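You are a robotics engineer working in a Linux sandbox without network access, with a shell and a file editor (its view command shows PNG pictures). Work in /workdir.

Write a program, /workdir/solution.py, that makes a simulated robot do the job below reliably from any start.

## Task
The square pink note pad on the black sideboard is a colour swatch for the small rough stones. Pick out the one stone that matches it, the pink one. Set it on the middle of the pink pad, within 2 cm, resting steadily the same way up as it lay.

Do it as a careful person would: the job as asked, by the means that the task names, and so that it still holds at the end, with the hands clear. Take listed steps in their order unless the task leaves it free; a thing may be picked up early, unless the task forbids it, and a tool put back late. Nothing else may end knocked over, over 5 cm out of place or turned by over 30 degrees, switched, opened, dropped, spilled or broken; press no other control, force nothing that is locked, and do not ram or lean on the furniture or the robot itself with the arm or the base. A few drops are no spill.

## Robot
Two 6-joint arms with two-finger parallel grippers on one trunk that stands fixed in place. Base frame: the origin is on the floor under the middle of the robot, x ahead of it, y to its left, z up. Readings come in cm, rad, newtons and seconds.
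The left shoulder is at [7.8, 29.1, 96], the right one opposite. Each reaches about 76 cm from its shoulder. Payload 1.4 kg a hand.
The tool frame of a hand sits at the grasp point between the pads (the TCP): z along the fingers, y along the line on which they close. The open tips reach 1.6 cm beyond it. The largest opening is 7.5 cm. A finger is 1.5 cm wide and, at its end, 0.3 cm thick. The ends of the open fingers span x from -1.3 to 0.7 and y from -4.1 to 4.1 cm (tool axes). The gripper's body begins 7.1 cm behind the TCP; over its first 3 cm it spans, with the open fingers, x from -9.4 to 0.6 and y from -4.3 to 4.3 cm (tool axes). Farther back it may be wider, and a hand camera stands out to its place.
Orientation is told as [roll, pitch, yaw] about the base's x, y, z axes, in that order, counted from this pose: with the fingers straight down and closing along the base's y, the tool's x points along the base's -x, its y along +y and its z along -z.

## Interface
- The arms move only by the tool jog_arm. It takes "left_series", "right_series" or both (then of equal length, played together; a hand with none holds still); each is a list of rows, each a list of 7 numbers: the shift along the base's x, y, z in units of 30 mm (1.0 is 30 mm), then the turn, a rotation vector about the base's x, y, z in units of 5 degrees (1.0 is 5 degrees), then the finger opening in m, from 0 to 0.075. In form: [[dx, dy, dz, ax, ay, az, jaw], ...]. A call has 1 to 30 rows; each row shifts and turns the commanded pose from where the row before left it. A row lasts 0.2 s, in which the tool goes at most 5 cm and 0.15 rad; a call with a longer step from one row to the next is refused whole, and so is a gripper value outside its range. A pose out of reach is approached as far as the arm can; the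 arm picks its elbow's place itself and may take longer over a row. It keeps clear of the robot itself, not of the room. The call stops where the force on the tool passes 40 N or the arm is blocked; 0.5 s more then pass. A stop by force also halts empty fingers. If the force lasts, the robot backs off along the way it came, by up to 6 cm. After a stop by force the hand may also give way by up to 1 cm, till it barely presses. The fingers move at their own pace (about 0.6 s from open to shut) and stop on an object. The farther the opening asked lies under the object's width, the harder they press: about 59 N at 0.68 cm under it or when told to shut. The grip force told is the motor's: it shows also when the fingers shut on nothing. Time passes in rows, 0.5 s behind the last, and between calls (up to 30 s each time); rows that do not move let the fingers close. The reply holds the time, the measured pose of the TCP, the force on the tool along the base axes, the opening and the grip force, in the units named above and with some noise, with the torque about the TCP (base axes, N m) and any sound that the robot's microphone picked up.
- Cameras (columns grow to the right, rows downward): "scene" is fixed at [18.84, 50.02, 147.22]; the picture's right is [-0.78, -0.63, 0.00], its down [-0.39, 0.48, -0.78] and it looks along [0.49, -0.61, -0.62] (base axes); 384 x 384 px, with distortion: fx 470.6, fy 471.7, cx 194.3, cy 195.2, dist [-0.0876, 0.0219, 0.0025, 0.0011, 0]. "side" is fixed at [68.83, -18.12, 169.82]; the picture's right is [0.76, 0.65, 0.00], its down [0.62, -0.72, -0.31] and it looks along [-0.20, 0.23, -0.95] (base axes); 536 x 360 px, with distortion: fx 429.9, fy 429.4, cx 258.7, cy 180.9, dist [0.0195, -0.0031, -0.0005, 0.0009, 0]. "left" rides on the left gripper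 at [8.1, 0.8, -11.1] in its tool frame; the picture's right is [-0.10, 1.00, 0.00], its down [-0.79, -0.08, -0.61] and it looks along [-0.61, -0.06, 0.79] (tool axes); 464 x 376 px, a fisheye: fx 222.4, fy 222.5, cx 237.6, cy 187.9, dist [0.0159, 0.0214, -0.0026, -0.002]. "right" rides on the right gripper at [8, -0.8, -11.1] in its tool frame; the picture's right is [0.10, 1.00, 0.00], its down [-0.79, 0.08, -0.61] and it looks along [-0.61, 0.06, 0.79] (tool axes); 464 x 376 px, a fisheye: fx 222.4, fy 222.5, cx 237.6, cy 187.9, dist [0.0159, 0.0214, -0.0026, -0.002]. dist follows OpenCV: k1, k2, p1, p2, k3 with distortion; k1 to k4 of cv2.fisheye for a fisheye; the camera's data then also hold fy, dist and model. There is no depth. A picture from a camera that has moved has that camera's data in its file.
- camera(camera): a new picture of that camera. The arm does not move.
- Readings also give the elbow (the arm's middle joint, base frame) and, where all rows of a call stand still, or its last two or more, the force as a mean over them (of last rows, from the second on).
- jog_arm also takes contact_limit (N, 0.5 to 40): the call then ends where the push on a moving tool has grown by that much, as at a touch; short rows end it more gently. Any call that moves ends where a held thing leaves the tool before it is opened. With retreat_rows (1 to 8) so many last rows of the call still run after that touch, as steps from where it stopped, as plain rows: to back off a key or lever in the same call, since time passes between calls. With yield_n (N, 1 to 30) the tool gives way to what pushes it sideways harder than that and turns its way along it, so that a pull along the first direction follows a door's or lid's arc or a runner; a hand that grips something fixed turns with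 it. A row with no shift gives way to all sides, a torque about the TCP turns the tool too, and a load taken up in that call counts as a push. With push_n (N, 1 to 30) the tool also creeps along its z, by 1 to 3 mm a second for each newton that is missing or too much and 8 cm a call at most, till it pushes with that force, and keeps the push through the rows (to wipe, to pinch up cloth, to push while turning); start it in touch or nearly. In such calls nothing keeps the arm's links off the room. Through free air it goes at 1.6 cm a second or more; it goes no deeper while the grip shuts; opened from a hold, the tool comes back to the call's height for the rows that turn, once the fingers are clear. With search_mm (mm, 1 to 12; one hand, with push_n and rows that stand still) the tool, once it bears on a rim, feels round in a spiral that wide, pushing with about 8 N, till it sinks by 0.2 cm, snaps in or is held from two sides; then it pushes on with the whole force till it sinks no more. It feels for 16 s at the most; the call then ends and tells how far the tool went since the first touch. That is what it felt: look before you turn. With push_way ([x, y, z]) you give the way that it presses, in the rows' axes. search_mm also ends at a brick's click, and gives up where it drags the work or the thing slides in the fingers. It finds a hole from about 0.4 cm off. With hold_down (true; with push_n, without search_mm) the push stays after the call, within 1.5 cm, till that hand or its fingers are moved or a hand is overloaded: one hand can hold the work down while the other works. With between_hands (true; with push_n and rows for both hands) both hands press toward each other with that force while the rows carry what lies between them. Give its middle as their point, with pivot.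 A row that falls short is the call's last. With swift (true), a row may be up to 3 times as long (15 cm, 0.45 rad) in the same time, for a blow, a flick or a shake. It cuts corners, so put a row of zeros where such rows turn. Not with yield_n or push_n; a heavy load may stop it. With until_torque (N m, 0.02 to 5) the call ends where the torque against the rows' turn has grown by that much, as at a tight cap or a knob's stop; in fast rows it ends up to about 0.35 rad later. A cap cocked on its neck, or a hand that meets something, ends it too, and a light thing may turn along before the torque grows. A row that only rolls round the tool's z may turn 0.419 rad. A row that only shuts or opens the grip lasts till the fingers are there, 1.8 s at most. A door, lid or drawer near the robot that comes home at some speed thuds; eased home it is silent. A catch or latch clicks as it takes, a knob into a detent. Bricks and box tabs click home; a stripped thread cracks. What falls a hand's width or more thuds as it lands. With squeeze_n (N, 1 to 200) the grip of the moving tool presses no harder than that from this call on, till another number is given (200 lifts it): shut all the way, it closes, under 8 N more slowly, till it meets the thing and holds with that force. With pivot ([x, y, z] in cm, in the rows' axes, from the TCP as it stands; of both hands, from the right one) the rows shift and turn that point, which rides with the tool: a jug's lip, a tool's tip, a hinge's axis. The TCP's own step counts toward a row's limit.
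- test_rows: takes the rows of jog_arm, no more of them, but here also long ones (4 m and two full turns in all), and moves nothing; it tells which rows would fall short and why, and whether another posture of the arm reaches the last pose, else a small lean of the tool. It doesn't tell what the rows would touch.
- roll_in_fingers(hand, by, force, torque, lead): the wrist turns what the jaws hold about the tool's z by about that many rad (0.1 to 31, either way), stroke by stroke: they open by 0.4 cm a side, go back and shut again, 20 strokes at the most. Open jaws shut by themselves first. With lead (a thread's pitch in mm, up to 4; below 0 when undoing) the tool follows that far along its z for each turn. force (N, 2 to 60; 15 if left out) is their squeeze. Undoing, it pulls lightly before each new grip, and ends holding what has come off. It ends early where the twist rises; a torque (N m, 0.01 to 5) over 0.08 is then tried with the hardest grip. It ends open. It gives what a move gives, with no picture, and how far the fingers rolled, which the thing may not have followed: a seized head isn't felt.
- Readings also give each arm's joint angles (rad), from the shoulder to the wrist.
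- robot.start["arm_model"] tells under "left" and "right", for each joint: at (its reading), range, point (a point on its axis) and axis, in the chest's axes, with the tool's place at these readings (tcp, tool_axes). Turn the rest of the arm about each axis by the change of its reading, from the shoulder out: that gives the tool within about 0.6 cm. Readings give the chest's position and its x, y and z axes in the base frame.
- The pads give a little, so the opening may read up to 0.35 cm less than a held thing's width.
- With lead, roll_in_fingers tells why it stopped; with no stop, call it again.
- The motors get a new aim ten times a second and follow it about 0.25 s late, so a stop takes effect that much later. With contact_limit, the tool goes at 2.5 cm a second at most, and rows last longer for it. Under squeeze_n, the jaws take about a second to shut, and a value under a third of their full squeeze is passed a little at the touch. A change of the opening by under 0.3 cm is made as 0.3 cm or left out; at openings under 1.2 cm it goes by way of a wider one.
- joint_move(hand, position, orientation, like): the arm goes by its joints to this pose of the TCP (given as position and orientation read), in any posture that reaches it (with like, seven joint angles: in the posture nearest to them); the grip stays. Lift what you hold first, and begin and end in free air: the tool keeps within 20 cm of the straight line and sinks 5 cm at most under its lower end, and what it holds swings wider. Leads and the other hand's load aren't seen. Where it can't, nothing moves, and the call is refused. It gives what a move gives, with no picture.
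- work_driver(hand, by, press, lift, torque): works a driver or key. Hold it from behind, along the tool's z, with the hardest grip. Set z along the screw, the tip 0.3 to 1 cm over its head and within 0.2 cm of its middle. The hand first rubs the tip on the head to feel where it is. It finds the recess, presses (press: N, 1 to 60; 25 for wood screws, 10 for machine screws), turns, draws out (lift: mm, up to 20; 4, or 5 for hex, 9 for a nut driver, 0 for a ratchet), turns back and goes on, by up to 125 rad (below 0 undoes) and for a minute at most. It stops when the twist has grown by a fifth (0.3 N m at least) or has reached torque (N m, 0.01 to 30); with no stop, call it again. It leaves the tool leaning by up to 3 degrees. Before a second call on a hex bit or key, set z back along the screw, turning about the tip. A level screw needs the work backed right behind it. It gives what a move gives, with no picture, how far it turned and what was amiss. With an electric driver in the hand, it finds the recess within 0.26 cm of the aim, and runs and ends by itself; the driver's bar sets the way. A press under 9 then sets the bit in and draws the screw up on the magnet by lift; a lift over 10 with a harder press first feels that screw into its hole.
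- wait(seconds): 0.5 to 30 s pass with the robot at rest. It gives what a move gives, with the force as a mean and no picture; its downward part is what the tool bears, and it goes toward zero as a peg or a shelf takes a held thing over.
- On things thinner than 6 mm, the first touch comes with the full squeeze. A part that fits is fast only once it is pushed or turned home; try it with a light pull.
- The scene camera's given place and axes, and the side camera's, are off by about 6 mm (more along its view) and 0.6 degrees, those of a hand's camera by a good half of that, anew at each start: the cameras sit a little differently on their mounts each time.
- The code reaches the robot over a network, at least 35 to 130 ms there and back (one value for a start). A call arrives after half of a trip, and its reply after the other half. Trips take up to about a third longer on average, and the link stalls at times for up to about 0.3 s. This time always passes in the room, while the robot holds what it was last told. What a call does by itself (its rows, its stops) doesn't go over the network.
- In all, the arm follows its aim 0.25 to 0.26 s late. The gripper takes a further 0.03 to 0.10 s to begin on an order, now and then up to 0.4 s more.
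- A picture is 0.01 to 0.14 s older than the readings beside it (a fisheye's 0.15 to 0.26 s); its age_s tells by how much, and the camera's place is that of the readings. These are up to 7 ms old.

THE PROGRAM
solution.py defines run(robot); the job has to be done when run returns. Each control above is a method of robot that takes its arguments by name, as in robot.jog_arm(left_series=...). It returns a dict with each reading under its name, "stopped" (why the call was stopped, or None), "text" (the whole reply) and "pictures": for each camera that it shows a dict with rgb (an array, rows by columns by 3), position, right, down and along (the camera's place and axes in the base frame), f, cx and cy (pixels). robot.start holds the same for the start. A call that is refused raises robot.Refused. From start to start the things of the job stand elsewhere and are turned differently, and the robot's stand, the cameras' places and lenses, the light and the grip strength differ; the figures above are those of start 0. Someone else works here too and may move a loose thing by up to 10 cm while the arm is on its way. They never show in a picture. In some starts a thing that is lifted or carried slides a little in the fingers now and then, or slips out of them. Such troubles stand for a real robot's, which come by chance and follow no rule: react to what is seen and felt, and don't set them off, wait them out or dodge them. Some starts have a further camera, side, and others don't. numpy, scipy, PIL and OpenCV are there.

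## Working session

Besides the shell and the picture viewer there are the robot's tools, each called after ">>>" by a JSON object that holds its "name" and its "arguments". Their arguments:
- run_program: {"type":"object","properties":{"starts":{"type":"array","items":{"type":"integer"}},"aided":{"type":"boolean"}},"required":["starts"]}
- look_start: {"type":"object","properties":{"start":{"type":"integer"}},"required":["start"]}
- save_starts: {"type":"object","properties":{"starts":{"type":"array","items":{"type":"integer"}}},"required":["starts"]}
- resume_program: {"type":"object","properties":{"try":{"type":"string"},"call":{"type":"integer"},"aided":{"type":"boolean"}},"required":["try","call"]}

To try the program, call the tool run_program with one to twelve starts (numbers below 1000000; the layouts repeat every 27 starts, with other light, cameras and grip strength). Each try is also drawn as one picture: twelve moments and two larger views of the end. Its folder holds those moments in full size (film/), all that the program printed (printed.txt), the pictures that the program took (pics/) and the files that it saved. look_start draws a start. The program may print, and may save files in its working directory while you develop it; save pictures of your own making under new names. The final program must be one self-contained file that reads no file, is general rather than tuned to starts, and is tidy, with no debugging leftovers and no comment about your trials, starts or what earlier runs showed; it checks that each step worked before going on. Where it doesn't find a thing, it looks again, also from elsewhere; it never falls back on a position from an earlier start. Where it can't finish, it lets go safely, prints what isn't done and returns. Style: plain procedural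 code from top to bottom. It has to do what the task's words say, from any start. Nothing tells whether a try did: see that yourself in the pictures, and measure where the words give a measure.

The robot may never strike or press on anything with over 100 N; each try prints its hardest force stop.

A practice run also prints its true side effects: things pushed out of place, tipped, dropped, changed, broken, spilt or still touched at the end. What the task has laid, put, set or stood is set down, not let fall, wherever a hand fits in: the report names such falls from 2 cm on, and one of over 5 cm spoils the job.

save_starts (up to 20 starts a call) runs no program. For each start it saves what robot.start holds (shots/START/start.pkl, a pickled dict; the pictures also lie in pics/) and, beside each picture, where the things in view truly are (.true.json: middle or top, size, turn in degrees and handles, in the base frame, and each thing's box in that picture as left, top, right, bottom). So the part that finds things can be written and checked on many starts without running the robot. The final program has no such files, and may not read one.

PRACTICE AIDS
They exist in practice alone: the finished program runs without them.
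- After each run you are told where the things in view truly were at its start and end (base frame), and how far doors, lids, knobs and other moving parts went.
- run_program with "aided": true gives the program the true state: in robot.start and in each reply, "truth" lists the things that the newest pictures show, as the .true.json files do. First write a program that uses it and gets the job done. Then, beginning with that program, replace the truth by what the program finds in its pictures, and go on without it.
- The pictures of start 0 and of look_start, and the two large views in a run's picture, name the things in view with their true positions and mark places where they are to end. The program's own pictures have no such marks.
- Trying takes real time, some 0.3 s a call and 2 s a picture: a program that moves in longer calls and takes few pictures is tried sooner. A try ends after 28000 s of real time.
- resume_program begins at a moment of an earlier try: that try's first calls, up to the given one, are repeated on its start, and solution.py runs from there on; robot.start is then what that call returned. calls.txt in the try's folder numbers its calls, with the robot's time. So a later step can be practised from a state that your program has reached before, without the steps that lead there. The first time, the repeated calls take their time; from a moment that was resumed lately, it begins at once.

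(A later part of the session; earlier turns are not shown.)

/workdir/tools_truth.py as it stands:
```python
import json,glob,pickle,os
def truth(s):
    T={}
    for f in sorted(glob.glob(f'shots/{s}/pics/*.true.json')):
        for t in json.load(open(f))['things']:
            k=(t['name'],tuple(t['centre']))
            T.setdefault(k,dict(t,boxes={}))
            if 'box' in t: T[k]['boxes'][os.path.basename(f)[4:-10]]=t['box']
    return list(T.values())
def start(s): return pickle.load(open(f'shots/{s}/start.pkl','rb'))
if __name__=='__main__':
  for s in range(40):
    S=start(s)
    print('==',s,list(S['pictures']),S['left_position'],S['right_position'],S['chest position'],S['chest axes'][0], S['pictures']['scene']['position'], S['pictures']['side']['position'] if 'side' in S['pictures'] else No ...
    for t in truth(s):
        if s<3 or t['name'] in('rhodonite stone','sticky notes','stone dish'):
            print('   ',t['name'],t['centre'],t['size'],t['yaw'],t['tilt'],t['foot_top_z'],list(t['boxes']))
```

View /workdir/v/a.png

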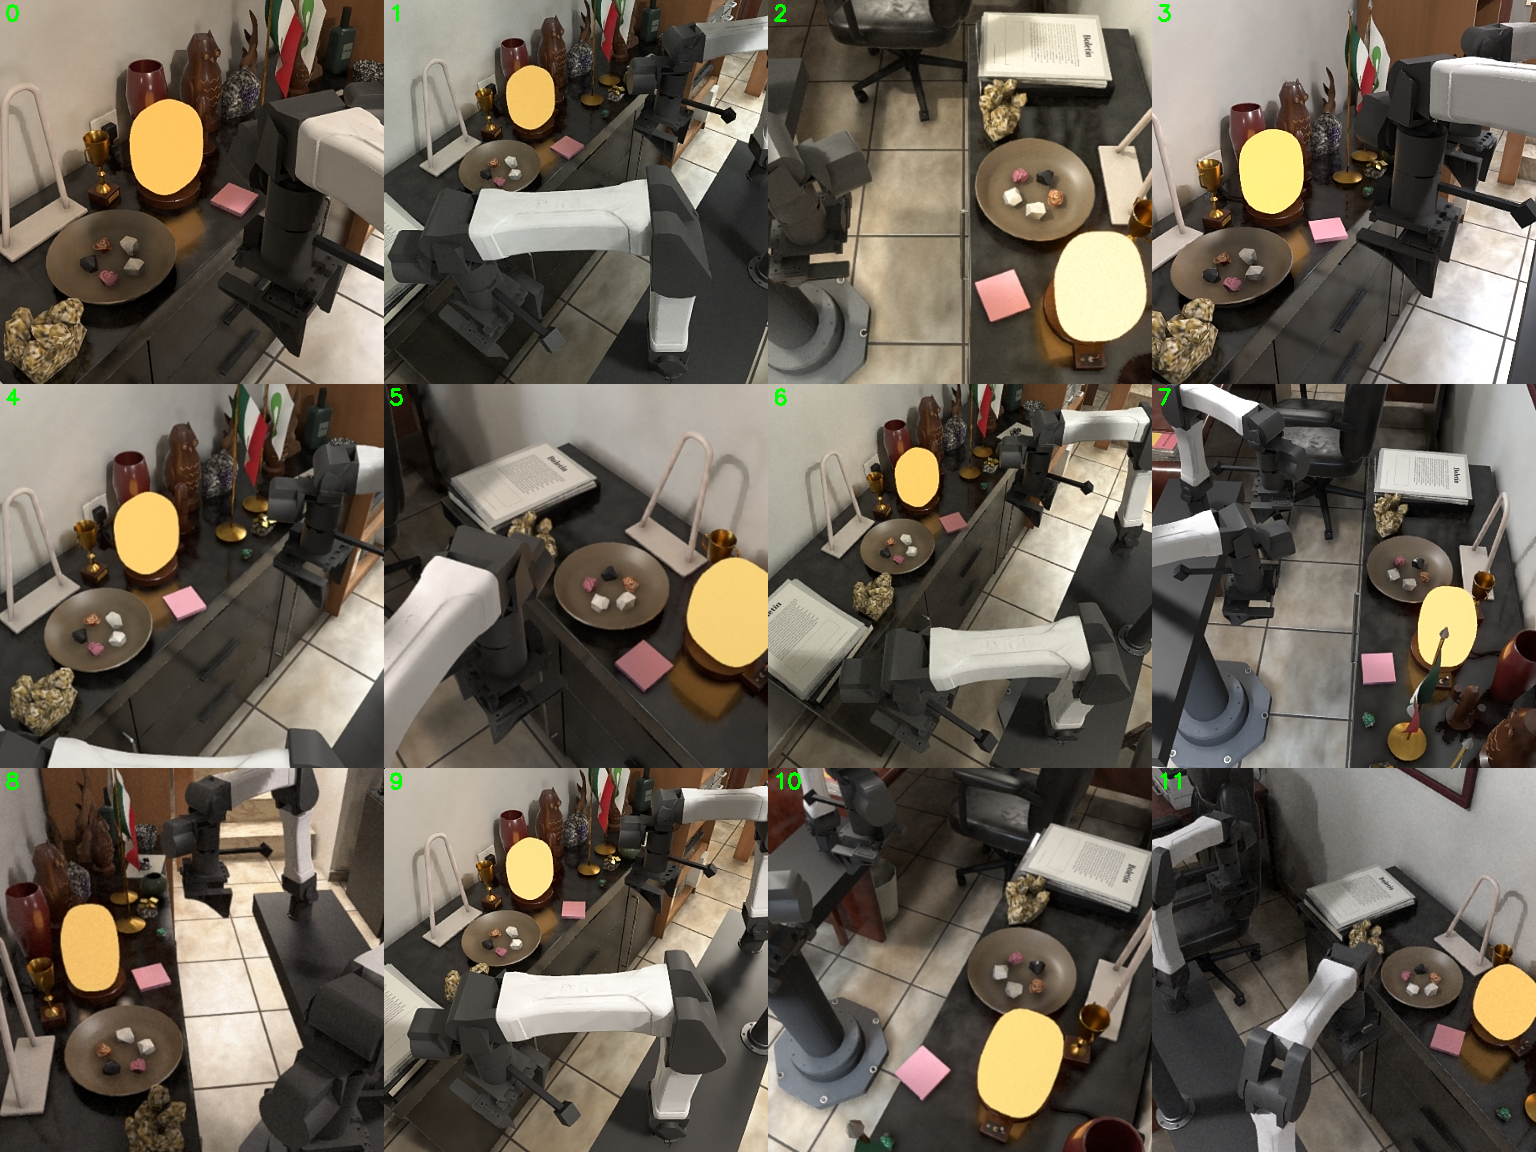

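View /workdir/v/b.png

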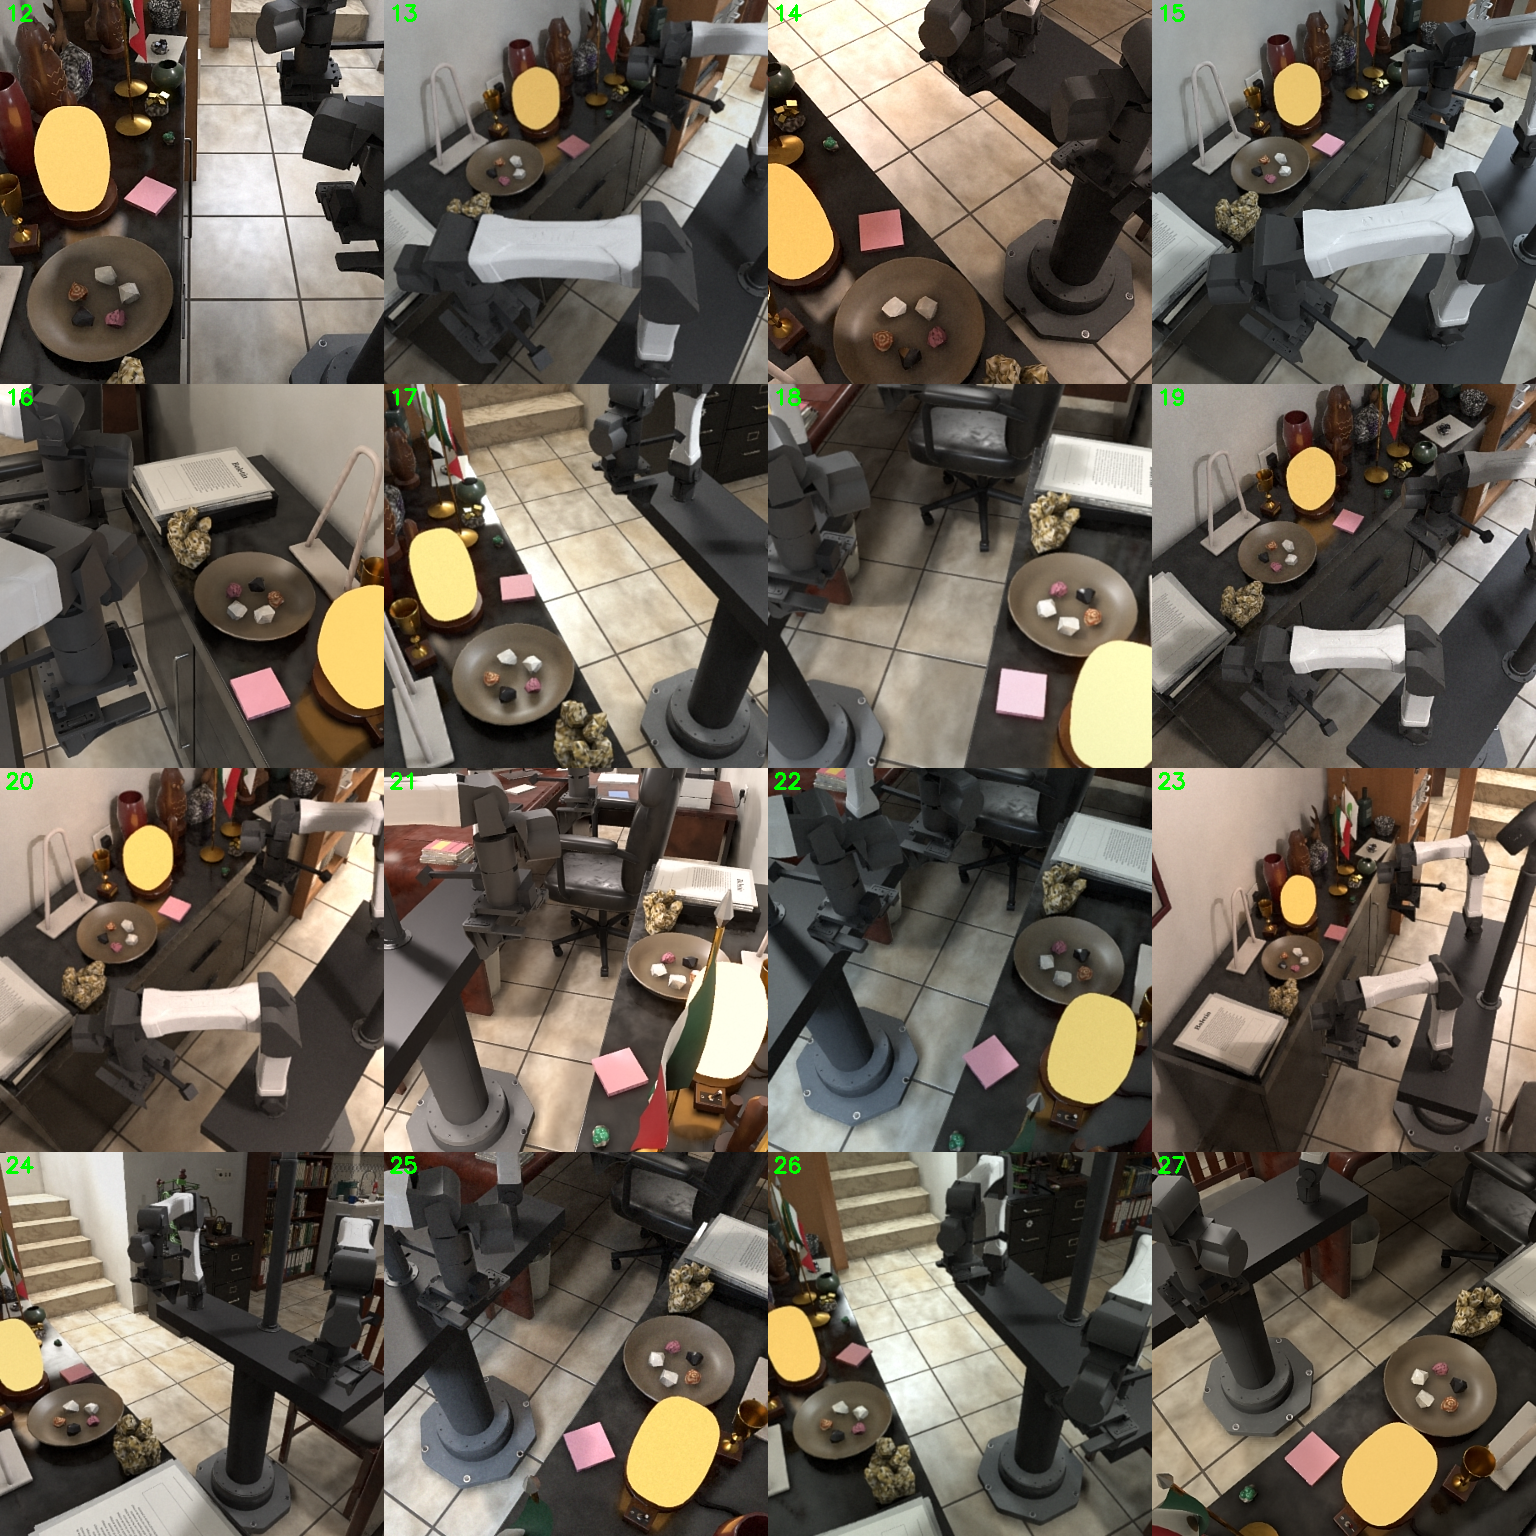

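View /workdir/v/c.png

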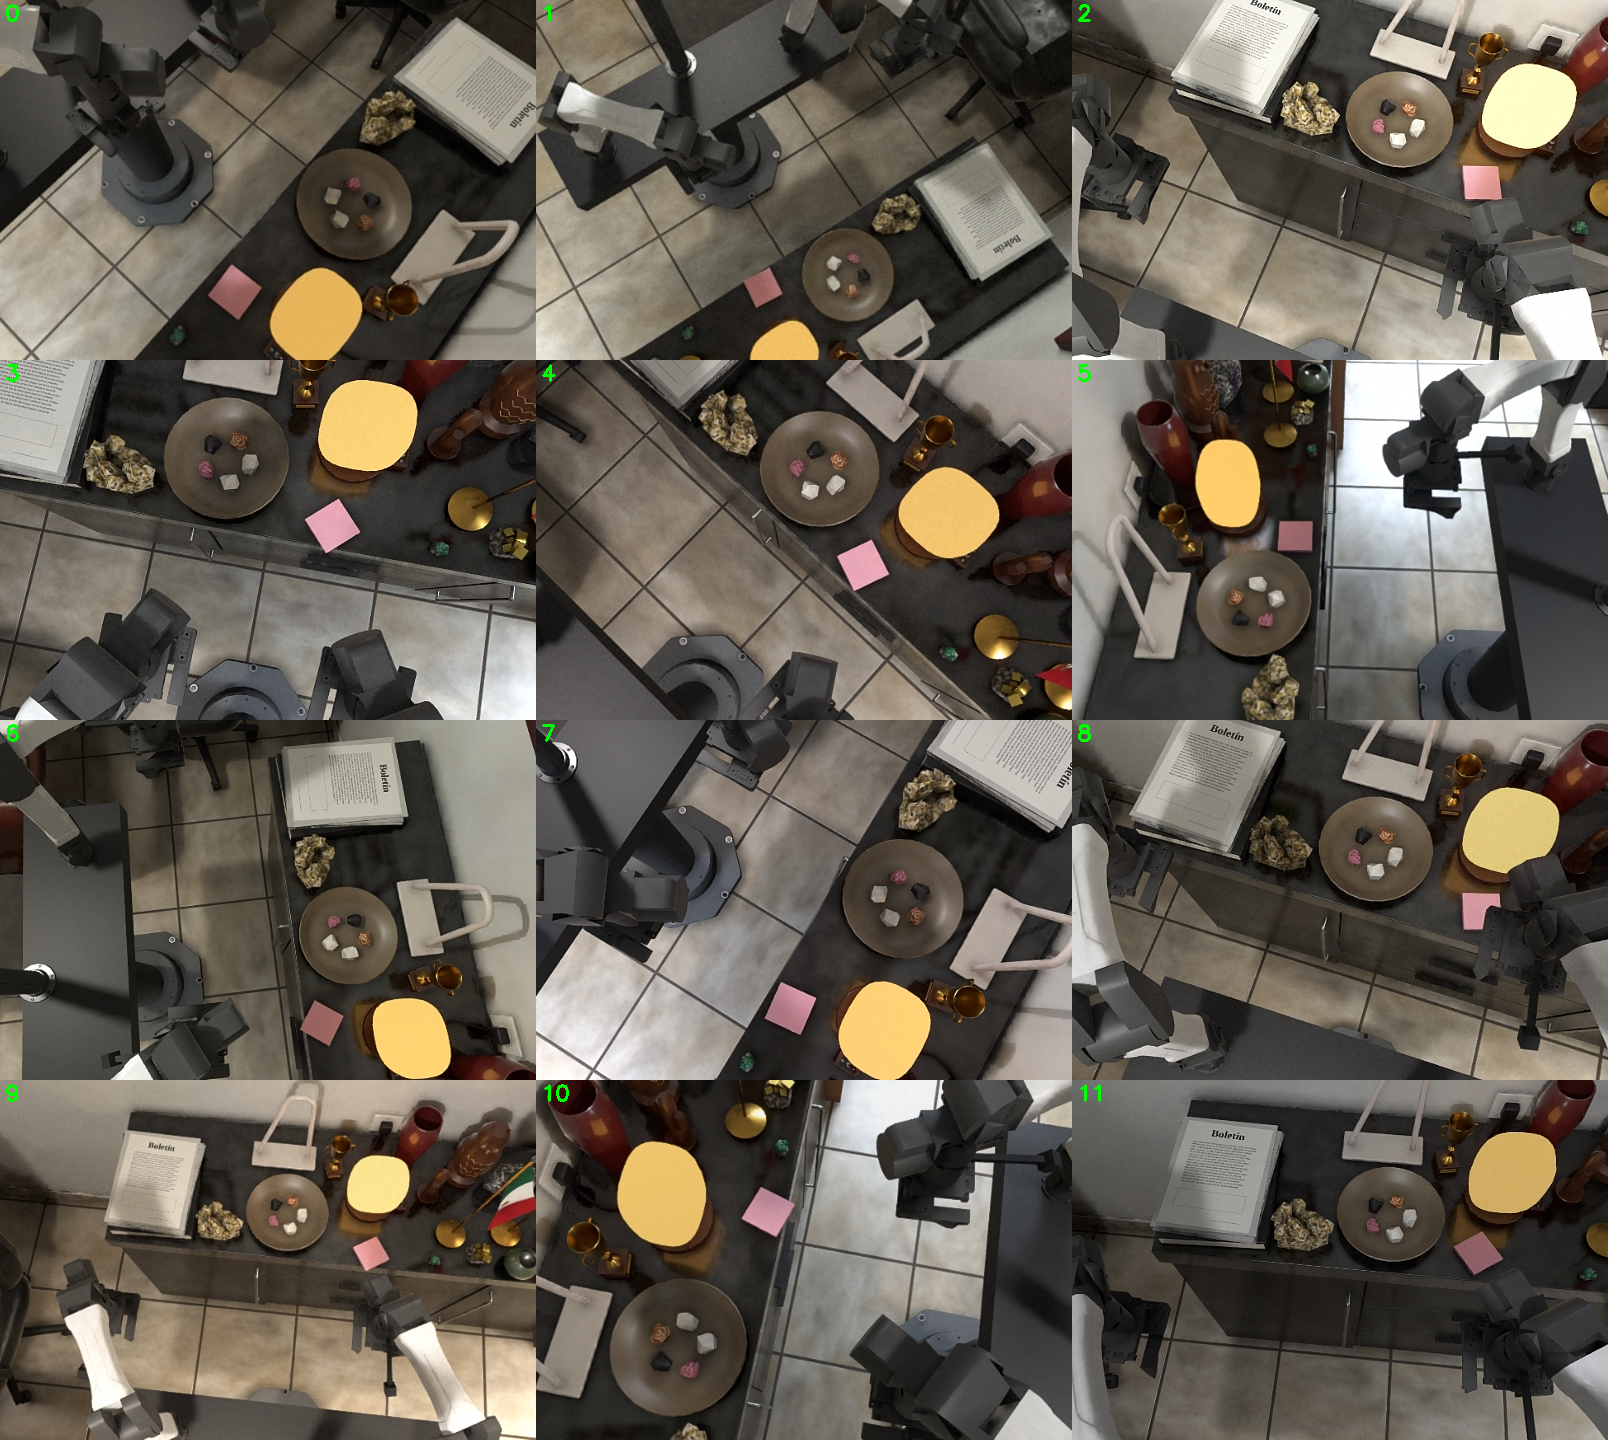

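```bash
cd /workdir && cat > kin.py <<'E'
import numpy as np
from scipy.spatial.transform import Rotation as Rot
from scipy.optimize import least_squares
from tools_truth import *
def fk(m,q,chest=np.array([0,0,96.])):
    R=np.eye(3);t=np.zeros(3);pts=[]
    for i in range(7):
        a=np.array(m['axis'][i],float);p=np.array(m['point'][i],float)
        pts.append(R@p+t+chest)
        if np.linalg.norm(a)<.5: continue
        Ri=Rot.from_rotvec(a/np.linalg.norm(a)*(q[i]-m['at'][i])).as_matrix()
        t=t+R@(p-Ri@p);R=R@Ri
    return R@np.array(m['tcp'])+t+chest,R@np.array(m['tool_axes']).T,pts
R0=np.diag([-1.,1,-1])
def ori(yaw,tilt):
    return Rot.from_euler('z',yaw).as_matrix()@Rot.from_euler('y',-tilt).as_matrix()@R0
def ik(m,p,R,q0=None):
    idx=[0,1,3,4,5,6];rg=np.array(m['range'])[idx]
    q=np.array(m['at'] if q0 is None else q0,float)
    def f(x):
        q[idx]=x;pp,RR,_=fk(m,q)
        return np.r_[pp-p,20*Rot.from_matrix(RR@R.T).as_rotvec()]
    r=least_squares(f,np.clip(q[idx],rg[:,0]+1e-3,rg[:,1]-1e-3),bounds=(rg[:,0],rg[:,1]))
    q[idx]=r.x
    return q,np.linalg.norm(r.fun)
if __name__=='__main__':
    S=start(0);m=S['arm_model']['left']
    print(np.array(m['tool_axes']))
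    for d in [55,58,61,64,67,70,72,74,76]:
        out=[]
        for tilt in range(0,91,5):
            q,e=ik(m,np.array([6+d,30,83.6]),ori(0,np.radians(tilt)),[0,1.2,0,2.2,0,1.57,0])
            if e<.05: out.append((tilt,np.round(q,2).tolist()))
        print(d,[o[0] for o in out],out[:3])
E
python3 kin.py
python3 - <<'E'
import cv2,numpy as np
from tools_truth import *
ims=[]
for s,c,b in [(3,'scene',(180,40,384,300)),(5,'scene',(0,150,204,384)),(8,'scene',(140,0,344,200)),(20,'scene',(60,190,264,384)),(21,'scene',(0,0,204,220)),(14,'scene',(180,0,384,220))]:
    im=start(s)['pictures'][c]['rgb'][b[1]:b[3],b[0]:b[2],::-1]
    im=(255*(im/255.)**.55).astype(np.uint8)
    im=cv2.resize(im,None,fx=2.5,fy=2.5,interpolation=cv2.INTER_CUBIC)
    M=np.zeros((650,510,3),np.uint8);M[:im.shape[0],:im.shape[1]]=im;ims.append(M)
cv2.imwrite('v/a.png',np.vstack([np.hstack(ims[:3]),np.hstack(ims[3:])]))
E
```

```text
[[-1.000e+00  4.200e-03 -7.000e-04]
 [ 4.200e-03  9.999e-01 -1.010e-02]
 [ 6.000e-04 -1.010e-02 -1.000e+00]]
55 [20, 25, 30, 35, 40, 45, 50, 55, 60, 65, 70, 75, 80, 85, 90] [(20, [0.0, 1.11, 0.0, 0.7, 0.98, 1.57, 0.0]), (25, [0.0, 0.98, 0.0, 0.98, 0.75, 1.57, 0.0]), (30, [0.0, 0.88, 0.0, 1.18, 0.56, 1.57, 0.0])]
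58 [25, 30, 35, 40, 45, 50, 55, 60, 65, 70, 75, 80, 85, 90] [(25, [0.0, 1.21, 0.0, 0.53, 0.97, 1.57, 0.0]), (30, [0.0, 1.04, 0.0, 0.89, 0.7, 1.57, 0.0]), (35, [0.0, 0.94, 0.0, 1.11, 0.49, 1.57, 0.0])]
61 [35, 40, 45, 50, 55, 60, 65, 70, 75, 80, 85, 90] [(35, [0.0, 1.11, 0.0, 0.77, 0.65, 1.57, 0.0]), (40, [0.0, 1.0, 0.0, 1.02, 0.42, 1.57, 0.0]), (45, [0.0, 0.93, 0.0, 1.2, 0.22, 1.57, 0.0])]
64 [40, 45, 50, 55, 60, 65, 70, 75, 80, 85, 90] [(40, [0.0, 1.21, 0.0, 0.62, 0.61, 1.57, 0.0]), (45, [0.0, 1.08, 0.0, 0.91, 0.36, 1.57, 0.0]), (50, [0.0, 1.01, 0.0, 1.11, 0.15, 1.57, 0.0])]
67 [45, 50, 55, 60, 65, 70, 75, 80, 85, 90] [(45, [0.0, 1.42, 0.0, 0.24, 0.69, 1.57, 0.0]), (50, [0.0, 1.18, 0.0, 0.77, 0.32, 1.57, 0.0]), (55, [0.0, 1.1, 0.0, 0.98, 0.09, 1.57, 0.0])]
70 [55, 60, 65, 70, 75, 80, 85, 90] [(55, [0.0, 1.33, 0.0, 0.53, 0.32, 1.57, 0.0]), (60, [0.0, 1.22, 0.0, 0.81, 0.06, 1.57, 0.0]), (65, [0.0, 1.17, 0.0, 0.98, -0.15, 1.57, 0.0])]
72 [60, 65, 70, 75, 80, 85, 90] [(60, [0.0, 1.44, 0.0, 0.38, 0.28, 1.57, 0.0]), (65, [0.0, 1.3, 0.0, 0.73, -0.02, 1.57, 0.0]), (70, [0.0, 1.25, 0.0, 0.89, -0.22, 1.57, -0.0])]
74 [70, 75, 80, 85, 90] [(70, [0.0, 1.41, 0.0, 0.57, -0.06, 1.57, -0.0]), (75, [0.0, 1.36, 0.0, 0.75, -0.28, 1.57, -0.0]), (80, [0.0, 1.35, 0.0, 0.85, -0.46, 1.57, -0.0])]
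76 [80, 85, 90] [(80, [0.0, 1.53, 0.0, 0.48, -0.27, 1.57, -0.0]), (85, [0.0, 1.51, 0.0, 0.6, -0.45, 1.57, -0.0]), (90, [0.0, 1.53, 0.0, 0.64, -0.6, 1.57, -0.0])]
```

View /workdir/v/a.png

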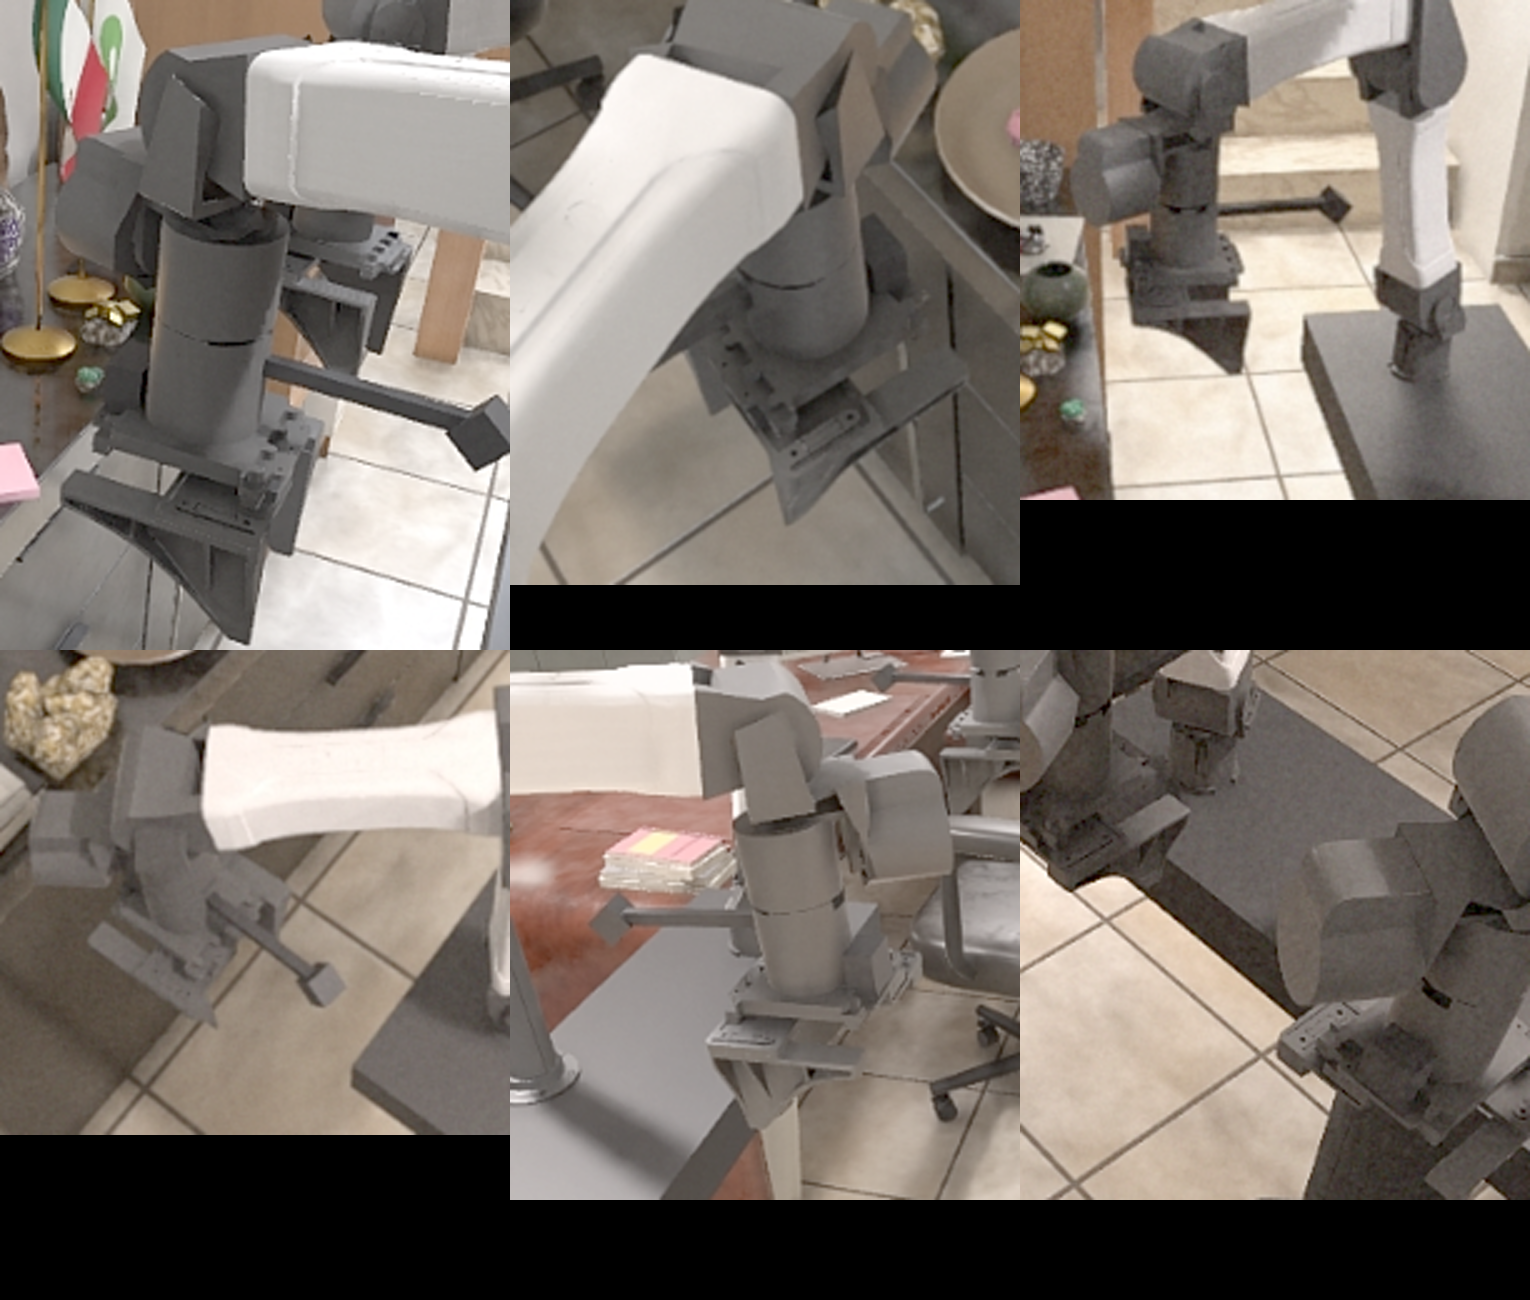

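```bash
cd /workdir && cat > solution.py <<'E'
import numpy as np, pickle
from scipy.spatial.transform import Rotation as Rot
R0=np.diag([-1.,1,-1])
def ori(yaw,tilt):
    return Rot.from_euler('z',yaw,degrees=True).as_matrix()@Rot.from_euler('y',-tilt,degrees=True).as_matrix()@R0
def pose(r,h):
    return np.array(r[h+'_position']),Rot.from_euler('xyz',r[h+'_orientation']).as_matrix()@R0
def run(robot):
    log=[]
    r=robot.start
    print(r['truth'])
    print([a for a in dir(robot) if not a.startswith('_')])
    cmd={h:pose(r,h) for h in('left','right')}
    def go(h,p,R,jaw=0.075,**k):
        p0,Ra=cmd[h]
        d=np.array(p)-p0; w=Rot.from_matrix(R@Ra.T).as_rotvec()
        n=int(max(1,np.ceil(np.linalg.norm(d)/2.5),np.ceil(np.linalg.norm(w)/.08)))
        rows=[list(d/n/3)+list(np.degrees(w)/n/5)+[jaw]]*n+[[0]*6+[jaw]]*2
        r=robot.jog_arm(**{h+'_series':rows},**k)
        cmd[h]=(np.array(p,float),R)
        pp,RR=pose(r,h)
        print('go',p,'err',np.round(pp-p,2),np.round(np.degrees(Rot.from_matrix(RR@R.T).as_rotvec()),2),r['stopped'],list(r.get('pictures',{})),r[h+'_force'],r['clock'])
        log.append(('go',h,p,R,r))
        return r
    def pic(c):
        r=robot.camera(camera=c); log.append(('pic',c,r)); return r
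    st=[t for t in r['truth'] if t['name']=='rhodonite stone'][0]['centre']
    pad=[t for t in r['truth'] if t['name']=='sticky notes'][0]['centre']
    st=np.array(st);pad=np.array(pad)
    r=go('left',st+[-12,2,12],ori(-13,15)); print(r['text']); r=pic('left'); print(r['text'], r.keys())
    go('left',st+[-5,1,9],ori(-13,25)); pic('left')
    go('left',st+[-5,1,6],ori(-13,30)); pic('left')
    go('left',st+[-2,0,5],ori(-13,42)); pic('left');pic('scene');pic('side')
    go('left',st+[-2,0,5],ori(-13,42),jaw=0.05); pic('left')
    go('left',st+[-2,0,5],ori(-13,42),jaw=0.0); pic('left')
    go('left',st+[-4,-3,7],ori(15,42)); pic('left')
    go('left',st+[-4,3,7],ori(-40,42)); pic('left')
    go('left',st+[-20,10,15],ori(-13,10)); pic('left')
    go('right',pad+[-10,0,12],ori(13,10)); pic('right')
    go('right',pad+[-3,0,6],ori(13,30)); pic('right')
    go('right',st+[-8,-7,8],ori(37,45)); pic('right');pic('scene');pic('side')
    pickle.dump(log,open('log.pkl','wb'))
E
```

```text
(no output)
```

>>> {"name": "run_program", "arguments": {"starts": [0], "aided": true}}

```text
start 0: the program ran to its end; ended at 29 s after 28 calls; force stops 0; side effects: none; picture: runs/003_start0/film.png
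truly, at the start (base frame, cm): rhodonite stone middle [66.4, 16.1, 83.5], turned -144.0 degrees; sticky notes middle [62.3, -16.8, 82.5], turned -86.0 degrees; quartz stone middle [64.7, 11.1, 83.5], turned -72.0 degrees; coral piece middle [63.4, 31.3, 86.8], turned -90.0 degrees; stone dish middle [69.0, 12.5, 83.9], turned -90.0 degrees; quartz stone middle [69.0, 8.0, 83.7], turned 0.0 degrees; malachite stone middle [59.5, -30.0, 82.9], turned -90.0 degrees
truly, at the end (base frame, cm): rhodonite stone middle [66.4, 16.1, 83.5], turned -144.0 degrees; sticky notes middle [62.3, -16.8, 82.5], turned -86.0 degrees; quartz stone middle [64.7, 11.1, 83.5], turned -72.0 degrees; quartz stone middle [69.0, 8.0, 83.7], turned 0.0 degrees; stone dish middle [69.0, 12.5, 83.9], turned -90.0 degrees; agate stone middle [73.3, 11.1, 83.4], turned 72.0 degrees; obsidian stone middle [71.6, 16.1, 83.6], turned 144.0 degrees; coral piece middle [63.4, 31.3, 86.8], turned -90.0 degrees; salt lamp middle [76.0, -12.5, 92.2], turned -90.0 degrees; brass trophy middle [85.0, 0.0, 89.8], turned -80.0 degrees; ornament stand middle [88.0, 15.0, 97.4], turned -90.0 degrees; salt lamp switch middle [76.7, -20.2, 85.4], turned to 50.0 degrees (shut 0.0, open 50.0); malachite stone middle [59.5, -30.0, 82.9], turned -90.0 degrees; salt lamp cord middle [91.9, -12.0, 83.1]; black sideboard top drawer middle [70.2, -17.5, 60.6], slid to 0.0 (shut 0.0, open 28.0); cactus carving middle [80.0, -28.0, 89.5], turned -30.0 degrees
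truly, parts that move: salt lamp switch turns from 0 (shut) to 50 (open) degrees: 50 at the start, 50 to 50 on the way, 50 at the end; black sideboard top drawer slides from 0 (shut) to 280 (open) mm: 0 at the start, 0 to 0 on the way, 0 at the end
aw': -90.0, 'tilt': 0, 'foot_top_z': [82.0, 91.7]}, {'name': 'stone dish', 'centre': [69.0, 12.5, 83.9], 'size': [23.6, 23.0, 3.8], 'yaw': -90.0, 'tilt': 0, 'foot_top_z': [82.0, 85.8]}, {'name': 'quartz stone', 'centre': [69.0, 8.0, 83.7], 'size': [3.6, 3.2, 2.5], 'yaw': 0.0, 'tilt': 0, 'foot_top_z': [82.5, 85.0]}, {'name': 'malachite stone', 'centre': [59.5, -30.0, 82.9], 'size': [3.5, 2.7, 1.9], 'yaw': -90.0, 'tilt': 0, 'foot_top_z': [82.0, 83.9]}]
['Refused', 'start']
go [54.4 18.1 95.5] err [ 0.86 -0.14  0.05] [-0.37 -2.34  0.21] None [] [-4.6, 1.2, -1.3] 3.3
clock: 3.3
left_position: [55.26, 17.96, 95.55]
left_orientation: [0.003, -0.303, -0.224]
left_force: [-4.6, 1.2, -1.3]
left_mean force: [0.14, -0.67, -0.98]
left_ft_torque: [-0.06, -0.32, 0.0]
left_gripper_width: 7.5
left_gripper_force: 0.0
left_joint angles: [0.241, 1.044, 0.0, 0.335, 1.459, 1.578, 0.016]
left_elbow: [30.1, 24.11, 109.3]
right_position: [26.06, -8.45, 101.32]
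right_orientation: [0.0, -0.007, 0.004]
right_force: [0.3, 0.5, -0.4]
right_mean force: [0.2, 0.13, -0.15]
right_ft_torque: [0.01, 0.02, 0.0]
right_gripper_width: 7.5
right_gripper_force: 0.1
right_joint angles: [0.724, 0.209, 0.0, 1.459, 1.468, 1.574, 0.721]
right_elbow: [11.61, -25.0, 121.8]
left joints allow a turn about the tool's z of: [2.094, -2.094]
chest position: [-0.0, 0.01, 96.0]
chest axes: [[1.0, 0.0, 0.0], [0.0, 1.0, 0.0], [0.0, 0.0, 1.0]]
taken dict_keys(['stopped', 'text', 'taken', 'truth', 'pictures'])
go [61.4 17.1 92.5] err [-5.7   0.68  3.24] [1.56 6.3  0.15] None [] [-1.1, -0.2, 0.0] 4.1
go [61.4 17.1 89.5] err [-6.64  0.72  2.38] [2.17 9.88 0.06] None [] [6.4, -2.4, 0.5] 5.6
go [64.4 16.1 88.5] err [-6.61  0.93  2.22] [ 2.21 10.08  0.15] None [] [5.3, -0.8, 0.2] 7.2
go [64.4 16.1 88.5] err [-6.62  0.94  2.11] [2.07 9.87 0.08] None [] [6.4, -2.2, 0.9] 8.9
go [64.4 16.1 88.5] err [-6.62  0.91  2.1 ] [2.03 9.71 0.08] None [] [4.1, -0.9, -0.6] 10.6
go [62.4 13.1 90.5] err [-6.72  0.9   3.22] [-2.58  8.21 -0.27] None [] [-4.7, 1.8, -1.5] 13.0
go [62.4 19.1 90.5] err [-6.81  0.7   3.04] [5.78 6.75 0.13] None [] [-5.9, 0.5, -0.6] 16.5
go [46.4 26.1 98.5] err [-6.3   0.77  2.17] [ 1.81  9.02 -0.32] None [] [2.6, -1.3, 0.2] 19.5
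go [ 52.3 -16.8  94.5] err [0.94 0.34 0.2 ] [ 0.42 -3.05 -0.05] None [] [-6.5, -1.1, -2.6] 23.0
go [ 59.3 -16.8  88.5] err [-0.21  0.   -0.52] [-0.4   0.83 -0.11] None [] [5.8, 1.8, 0.3] 25.0
go [58.4  9.1 91.5] err [-0.07 -0.34  0.46] [ 0.49 -0.39 -0.51] None [] [0.8, -0.6, -0.9] 28.3
```

```bash
cd /workdir && ls -R runs/003_start0 | head -70; cat runs/003_start0/calls.txt | cut -c1-200 | head -8; python3 - <<'E'
import pickle,glob
L=pickle.load(open(glob.glob('runs/003_start0/**/log.pkl',recursive=True)[0],'rb'))
print(L[2][4]['text']); print(L[2][4].keys())
print({k:v for k,v in L[1][2].items() if k not in('pictures',)})
E
```

```text
runs/003_start0:
calls.txt
film
film.png
log.pkl
pics
printed.txt
solution.py

runs/003_start0/film:
00_0s.png
01_6s.png
02_6s.png
03_7s.png
04_13s.png
05_13s.png
06_20s.png
07_20s.png
08_25s.png
09_28s.png
10_28s.png
11_29s.png

runs/003_start0/pics:
000_left.json
000_left.png
000_right.json
000_right.png
000_scene.json
000_scene.png
000_side.json
000_side.png
002_left.json
002_left.png
004_left.json
004_left.png
007_left.json
007_left.png
009_left.json
009_left.png
010_scene.json
010_scene.png
011_side.json
011_side.png
013_left.json
013_left.png
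015_left.json
015_left.png
018_left.json
018_left.png
020_left.json
020_left.png
023_left.json
023_left.png
025_right.json
025_right.png
028_right.json
028_right.png
030_right.json
030_right.png
031_scene.json
031_scene.png
032_side.json
032_side.png
1 3.3 s jog_arm
2 3.3 s camera
3 4.1 s jog_arm
4 4.2 s camera
5 5.6 s jog_arm
6 5.6 s camera
7 7.2 s jog_arm
8 7.3 s camera
clock: 4.1
left_position: [55.7, 17.78, 95.74]
left_orientation: [0.002, -0.323, -0.225]
left_force: [-1.1, -0.2, 0.0]
left_ft_torque: [-0.07, -0.3, 0.01]
left_gripper_width: 7.5
left_gripper_force: 0.1
left_joint angles: [0.241, 1.059, 0.0, 0.302, 1.457, 1.578, 0.016]
left_elbow: [30.3, 23.99, 108.91]
left hand out of reach, approached as far as the arm can: row 1 (row 1: joint 4 at its end (1 is at the shoulder); short by 1.6 cm and 0.035 rad)
right_position: [26.06, -8.45, 101.32]
right_orientation: [0.0, -0.007, 0.004]
right_force: [0.0, -1.1, -0.2]
right_ft_torque: [0.01, 0.01, -0.01]
right_gripper_width: 7.5
right_gripper_force: 0.0
right_joint angles: [0.724, 0.209, 0.0, 1.459, 1.468, 1.574, 0.721]
right_elbow: [11.61, -25.0, 121.8]
left joints allow a turn about the tool's z of: [2.094, -2.094]
chest position: [-0.0, 0.01, 96.0]
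chest axes: [[1.0, 0.0, 0.0], [0.0, 1.0, 0.0], [0.0, 0.0, 1.0]]
dict_keys(['stopped', 'text', 'clock', 'left_position', 'left_orientation', 'left_force', 'left_ft_torque', 'left_gripper_width', 'left_gripper_force', 'left_joint angles', 'left_elbow', 'left hand out of reach, approached as far as the arm can', 'right_position', 'right_orientation', 'right_force', 'right_ft_torque', 'right_gripper_width', 'right_gripper_force', 'right_joint angles', 'right_elbow', "left joints allow a turn about the tool's z of", 'chest position', 'chest axes', 'truth', 'pictures'])
{'stopped': None, 'text': 'taken', 'taken': '', 'truth': [{'name': 'rhodonite stone', 'centre': [66.4, 16.1, 83.5], 'size': [3.6, 3.1, 2.0], 'yaw': -144.0, 'tilt': 0, 'foot_top_z': [82.5, 84.5]}, {'name': 'sticky notes', 'centre': [62.3, -16.8, 82.5], 'size': [7.6, 7.6, 1.0], 'yaw': -86.0, 'tilt': 0, 'foot_top_z': [82.0, 83.0]}, {'name': 'quartz stone', 'centre': [64.7, 11.1, 83.5], 'size': [3.6, 3.3, 2.1], 'yaw': -72.0, 'tilt': 0, 'foot_top_z': [82.5, 84.6]}, {'name': 'coral piece', 'centre': [63.4, 31.3, 86.8], 'size': [13.8, 10.3, 9.7], 'yaw': -90.0, 'tilt': 0, 'foot_top_z': [82.0, 91.7]}, {'name': 'stone dish', 'centre': [69.0, 12.5, 83.9], 'size': [23.6, 23.0, 3.8], 'yaw': -90.0, 'tilt': 0, 'foot_top_z': [82.0, 85.8]}, {'name': 'obsidian stone', 'centre': [71.6, 16.1, 83.6], 'size': [3.6, 3.3, 2.2], 'yaw': 144.0, 'tilt': 0, 'foot_top_z': [82.5, 84.7]}, {'name': 'quartz stone', 'centre': [69.0, 8.0, 83.7], 'size': [3.6, 3.2, 2.5], 'yaw': 0.0, 'tilt': 0, 'foot_top_z': [82.5, 85.0]}, {'name': 'agate stone', 'centre': [73.3, 11.1, 83.4], 'size': [3.6, 3.2, 1.8], 'yaw': 72.0, 'tilt': 0, 'foot_top_z': [82.5, 84.3]}, {'name': 'ornament stand', 'centre': [88.0, 15.0, 97.4], 'size': [19.0, 8.0, 30.9], 'yaw': -90.0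, 'tilt': 0, 'foot_top_z': [81.9, 112.9]}, {'name': 'salt lamp', 'centre': [76.0, -12.5, 92.2], 'size': [18.0, 14.0, 20.5], 'yaw': -90.0, 'tilt': 0, 'foot_top_z': [82.0, 102.5]}, {'name': 'brass trophy', 'centre': [85.0, 0.0, 89.8], 'size': [8.0, 5.1, 15.5], 'yaw': -80.0, 'tilt': 0, 'foot_top_z': [82.0, 97.5]}, {'name': 'pile of bulletins', 'centre': [73.9, 51.1, 86.3], 'size': [24.1, 30.4, 1.6], 'yaw': -93.0, 'tilt': 0, 'foot_top_z': [85.5, 87.1]}, {'name': 'document folder', 'centre': [74.0, 51.0, 83.7], 'size': [24.0, 31.0, 3.5], 'yaw': -88.0, 'tilt': 0, 'foot_top_z': [82.0, 85.5]}, {'name': 'malachite stone', 'centre': [59.5, -30.0, 82.9], 'size': [3.5, 2.7, 1.9], 'yaw': -90.0, 'tilt': 0, 'foot_top_z': [82.0, 83.9]}]}
```

View /workdir/runs/003_start0/film.png

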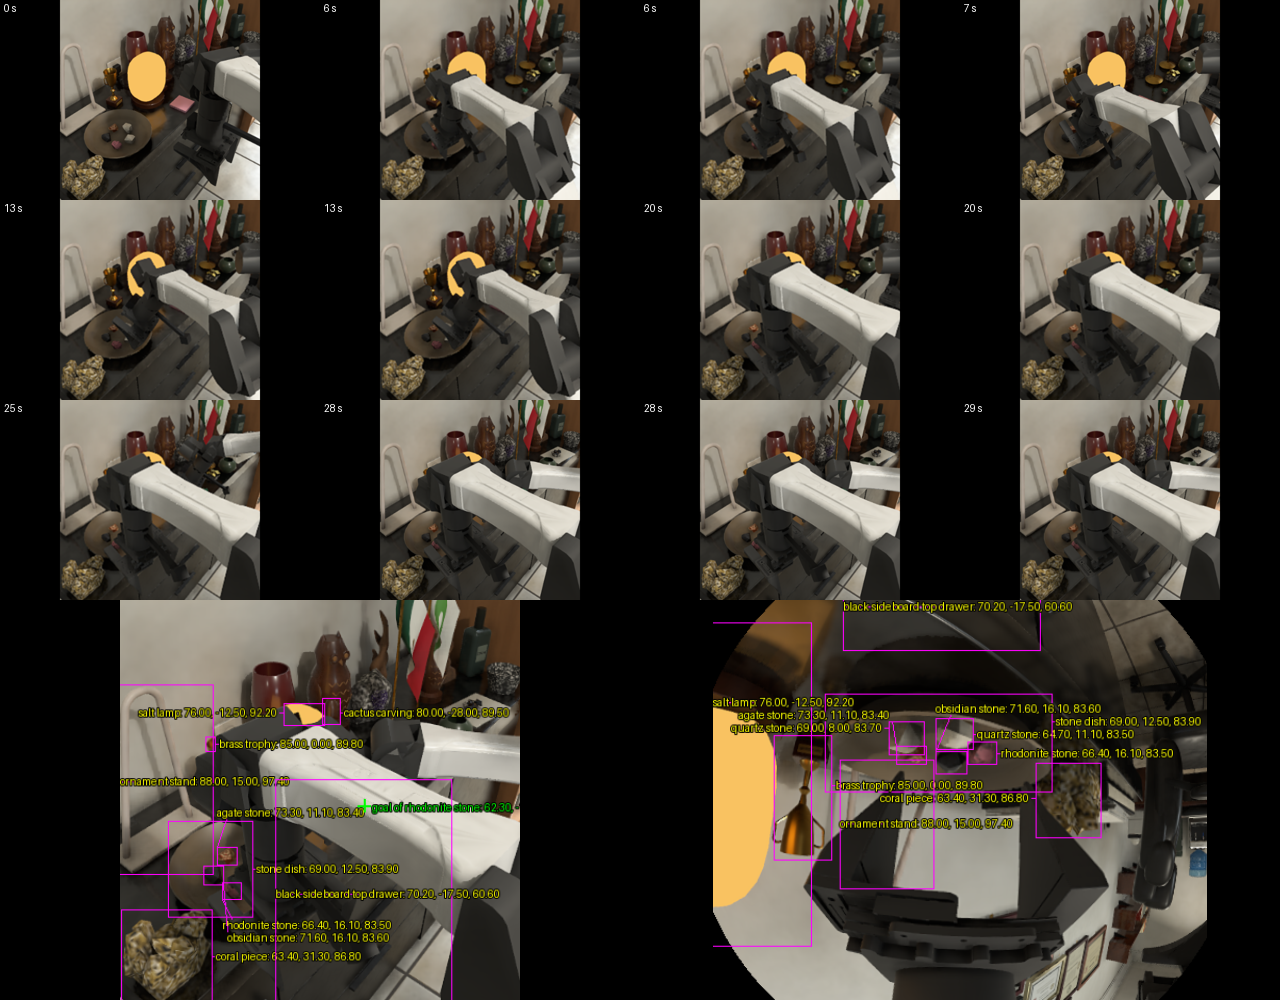

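```bash
cd /workdir && cat > grid.py <<'E'
import sys,cv2,numpy as np
def grid(ims,n,out,labels=None):
    H=max(i.shape[0] for i in ims);W=max(i.shape[1] for i in ims)
    R=(len(ims)+n-1)//n
    M=np.zeros((R*H,n*W,3),np.uint8)
    for k,i in enumerate(ims):
        i=i.copy()
        if labels: cv2.putText(i,str(labels[k]),(3,14),0,0.45,(0,255,0),1)
        M[k//n*H:k//n*H+i.shape[0],k%n*W:k%n*W+i.shape[1]]=i
    cv2.imwrite(out,M)
if __name__=='__main__':
    n=int(sys.argv[1]);fs=sys.argv[2:]
    grid([cv2.imread(f) for f in fs],n,'v/a.png',[f.split('/')[1][:14]+' '+f.split('/')[-1] for f in fs])
E
P=runs/003_start0/pics; python3 grid.py 3 $P/002_left.png $P/007_left.png $P/009_left.png $P/013_left.png $P/015_left.png $P/020_left.png $P/025_right.png $P/028_right.png $P/030_right.png
```

```text
(no output)
```

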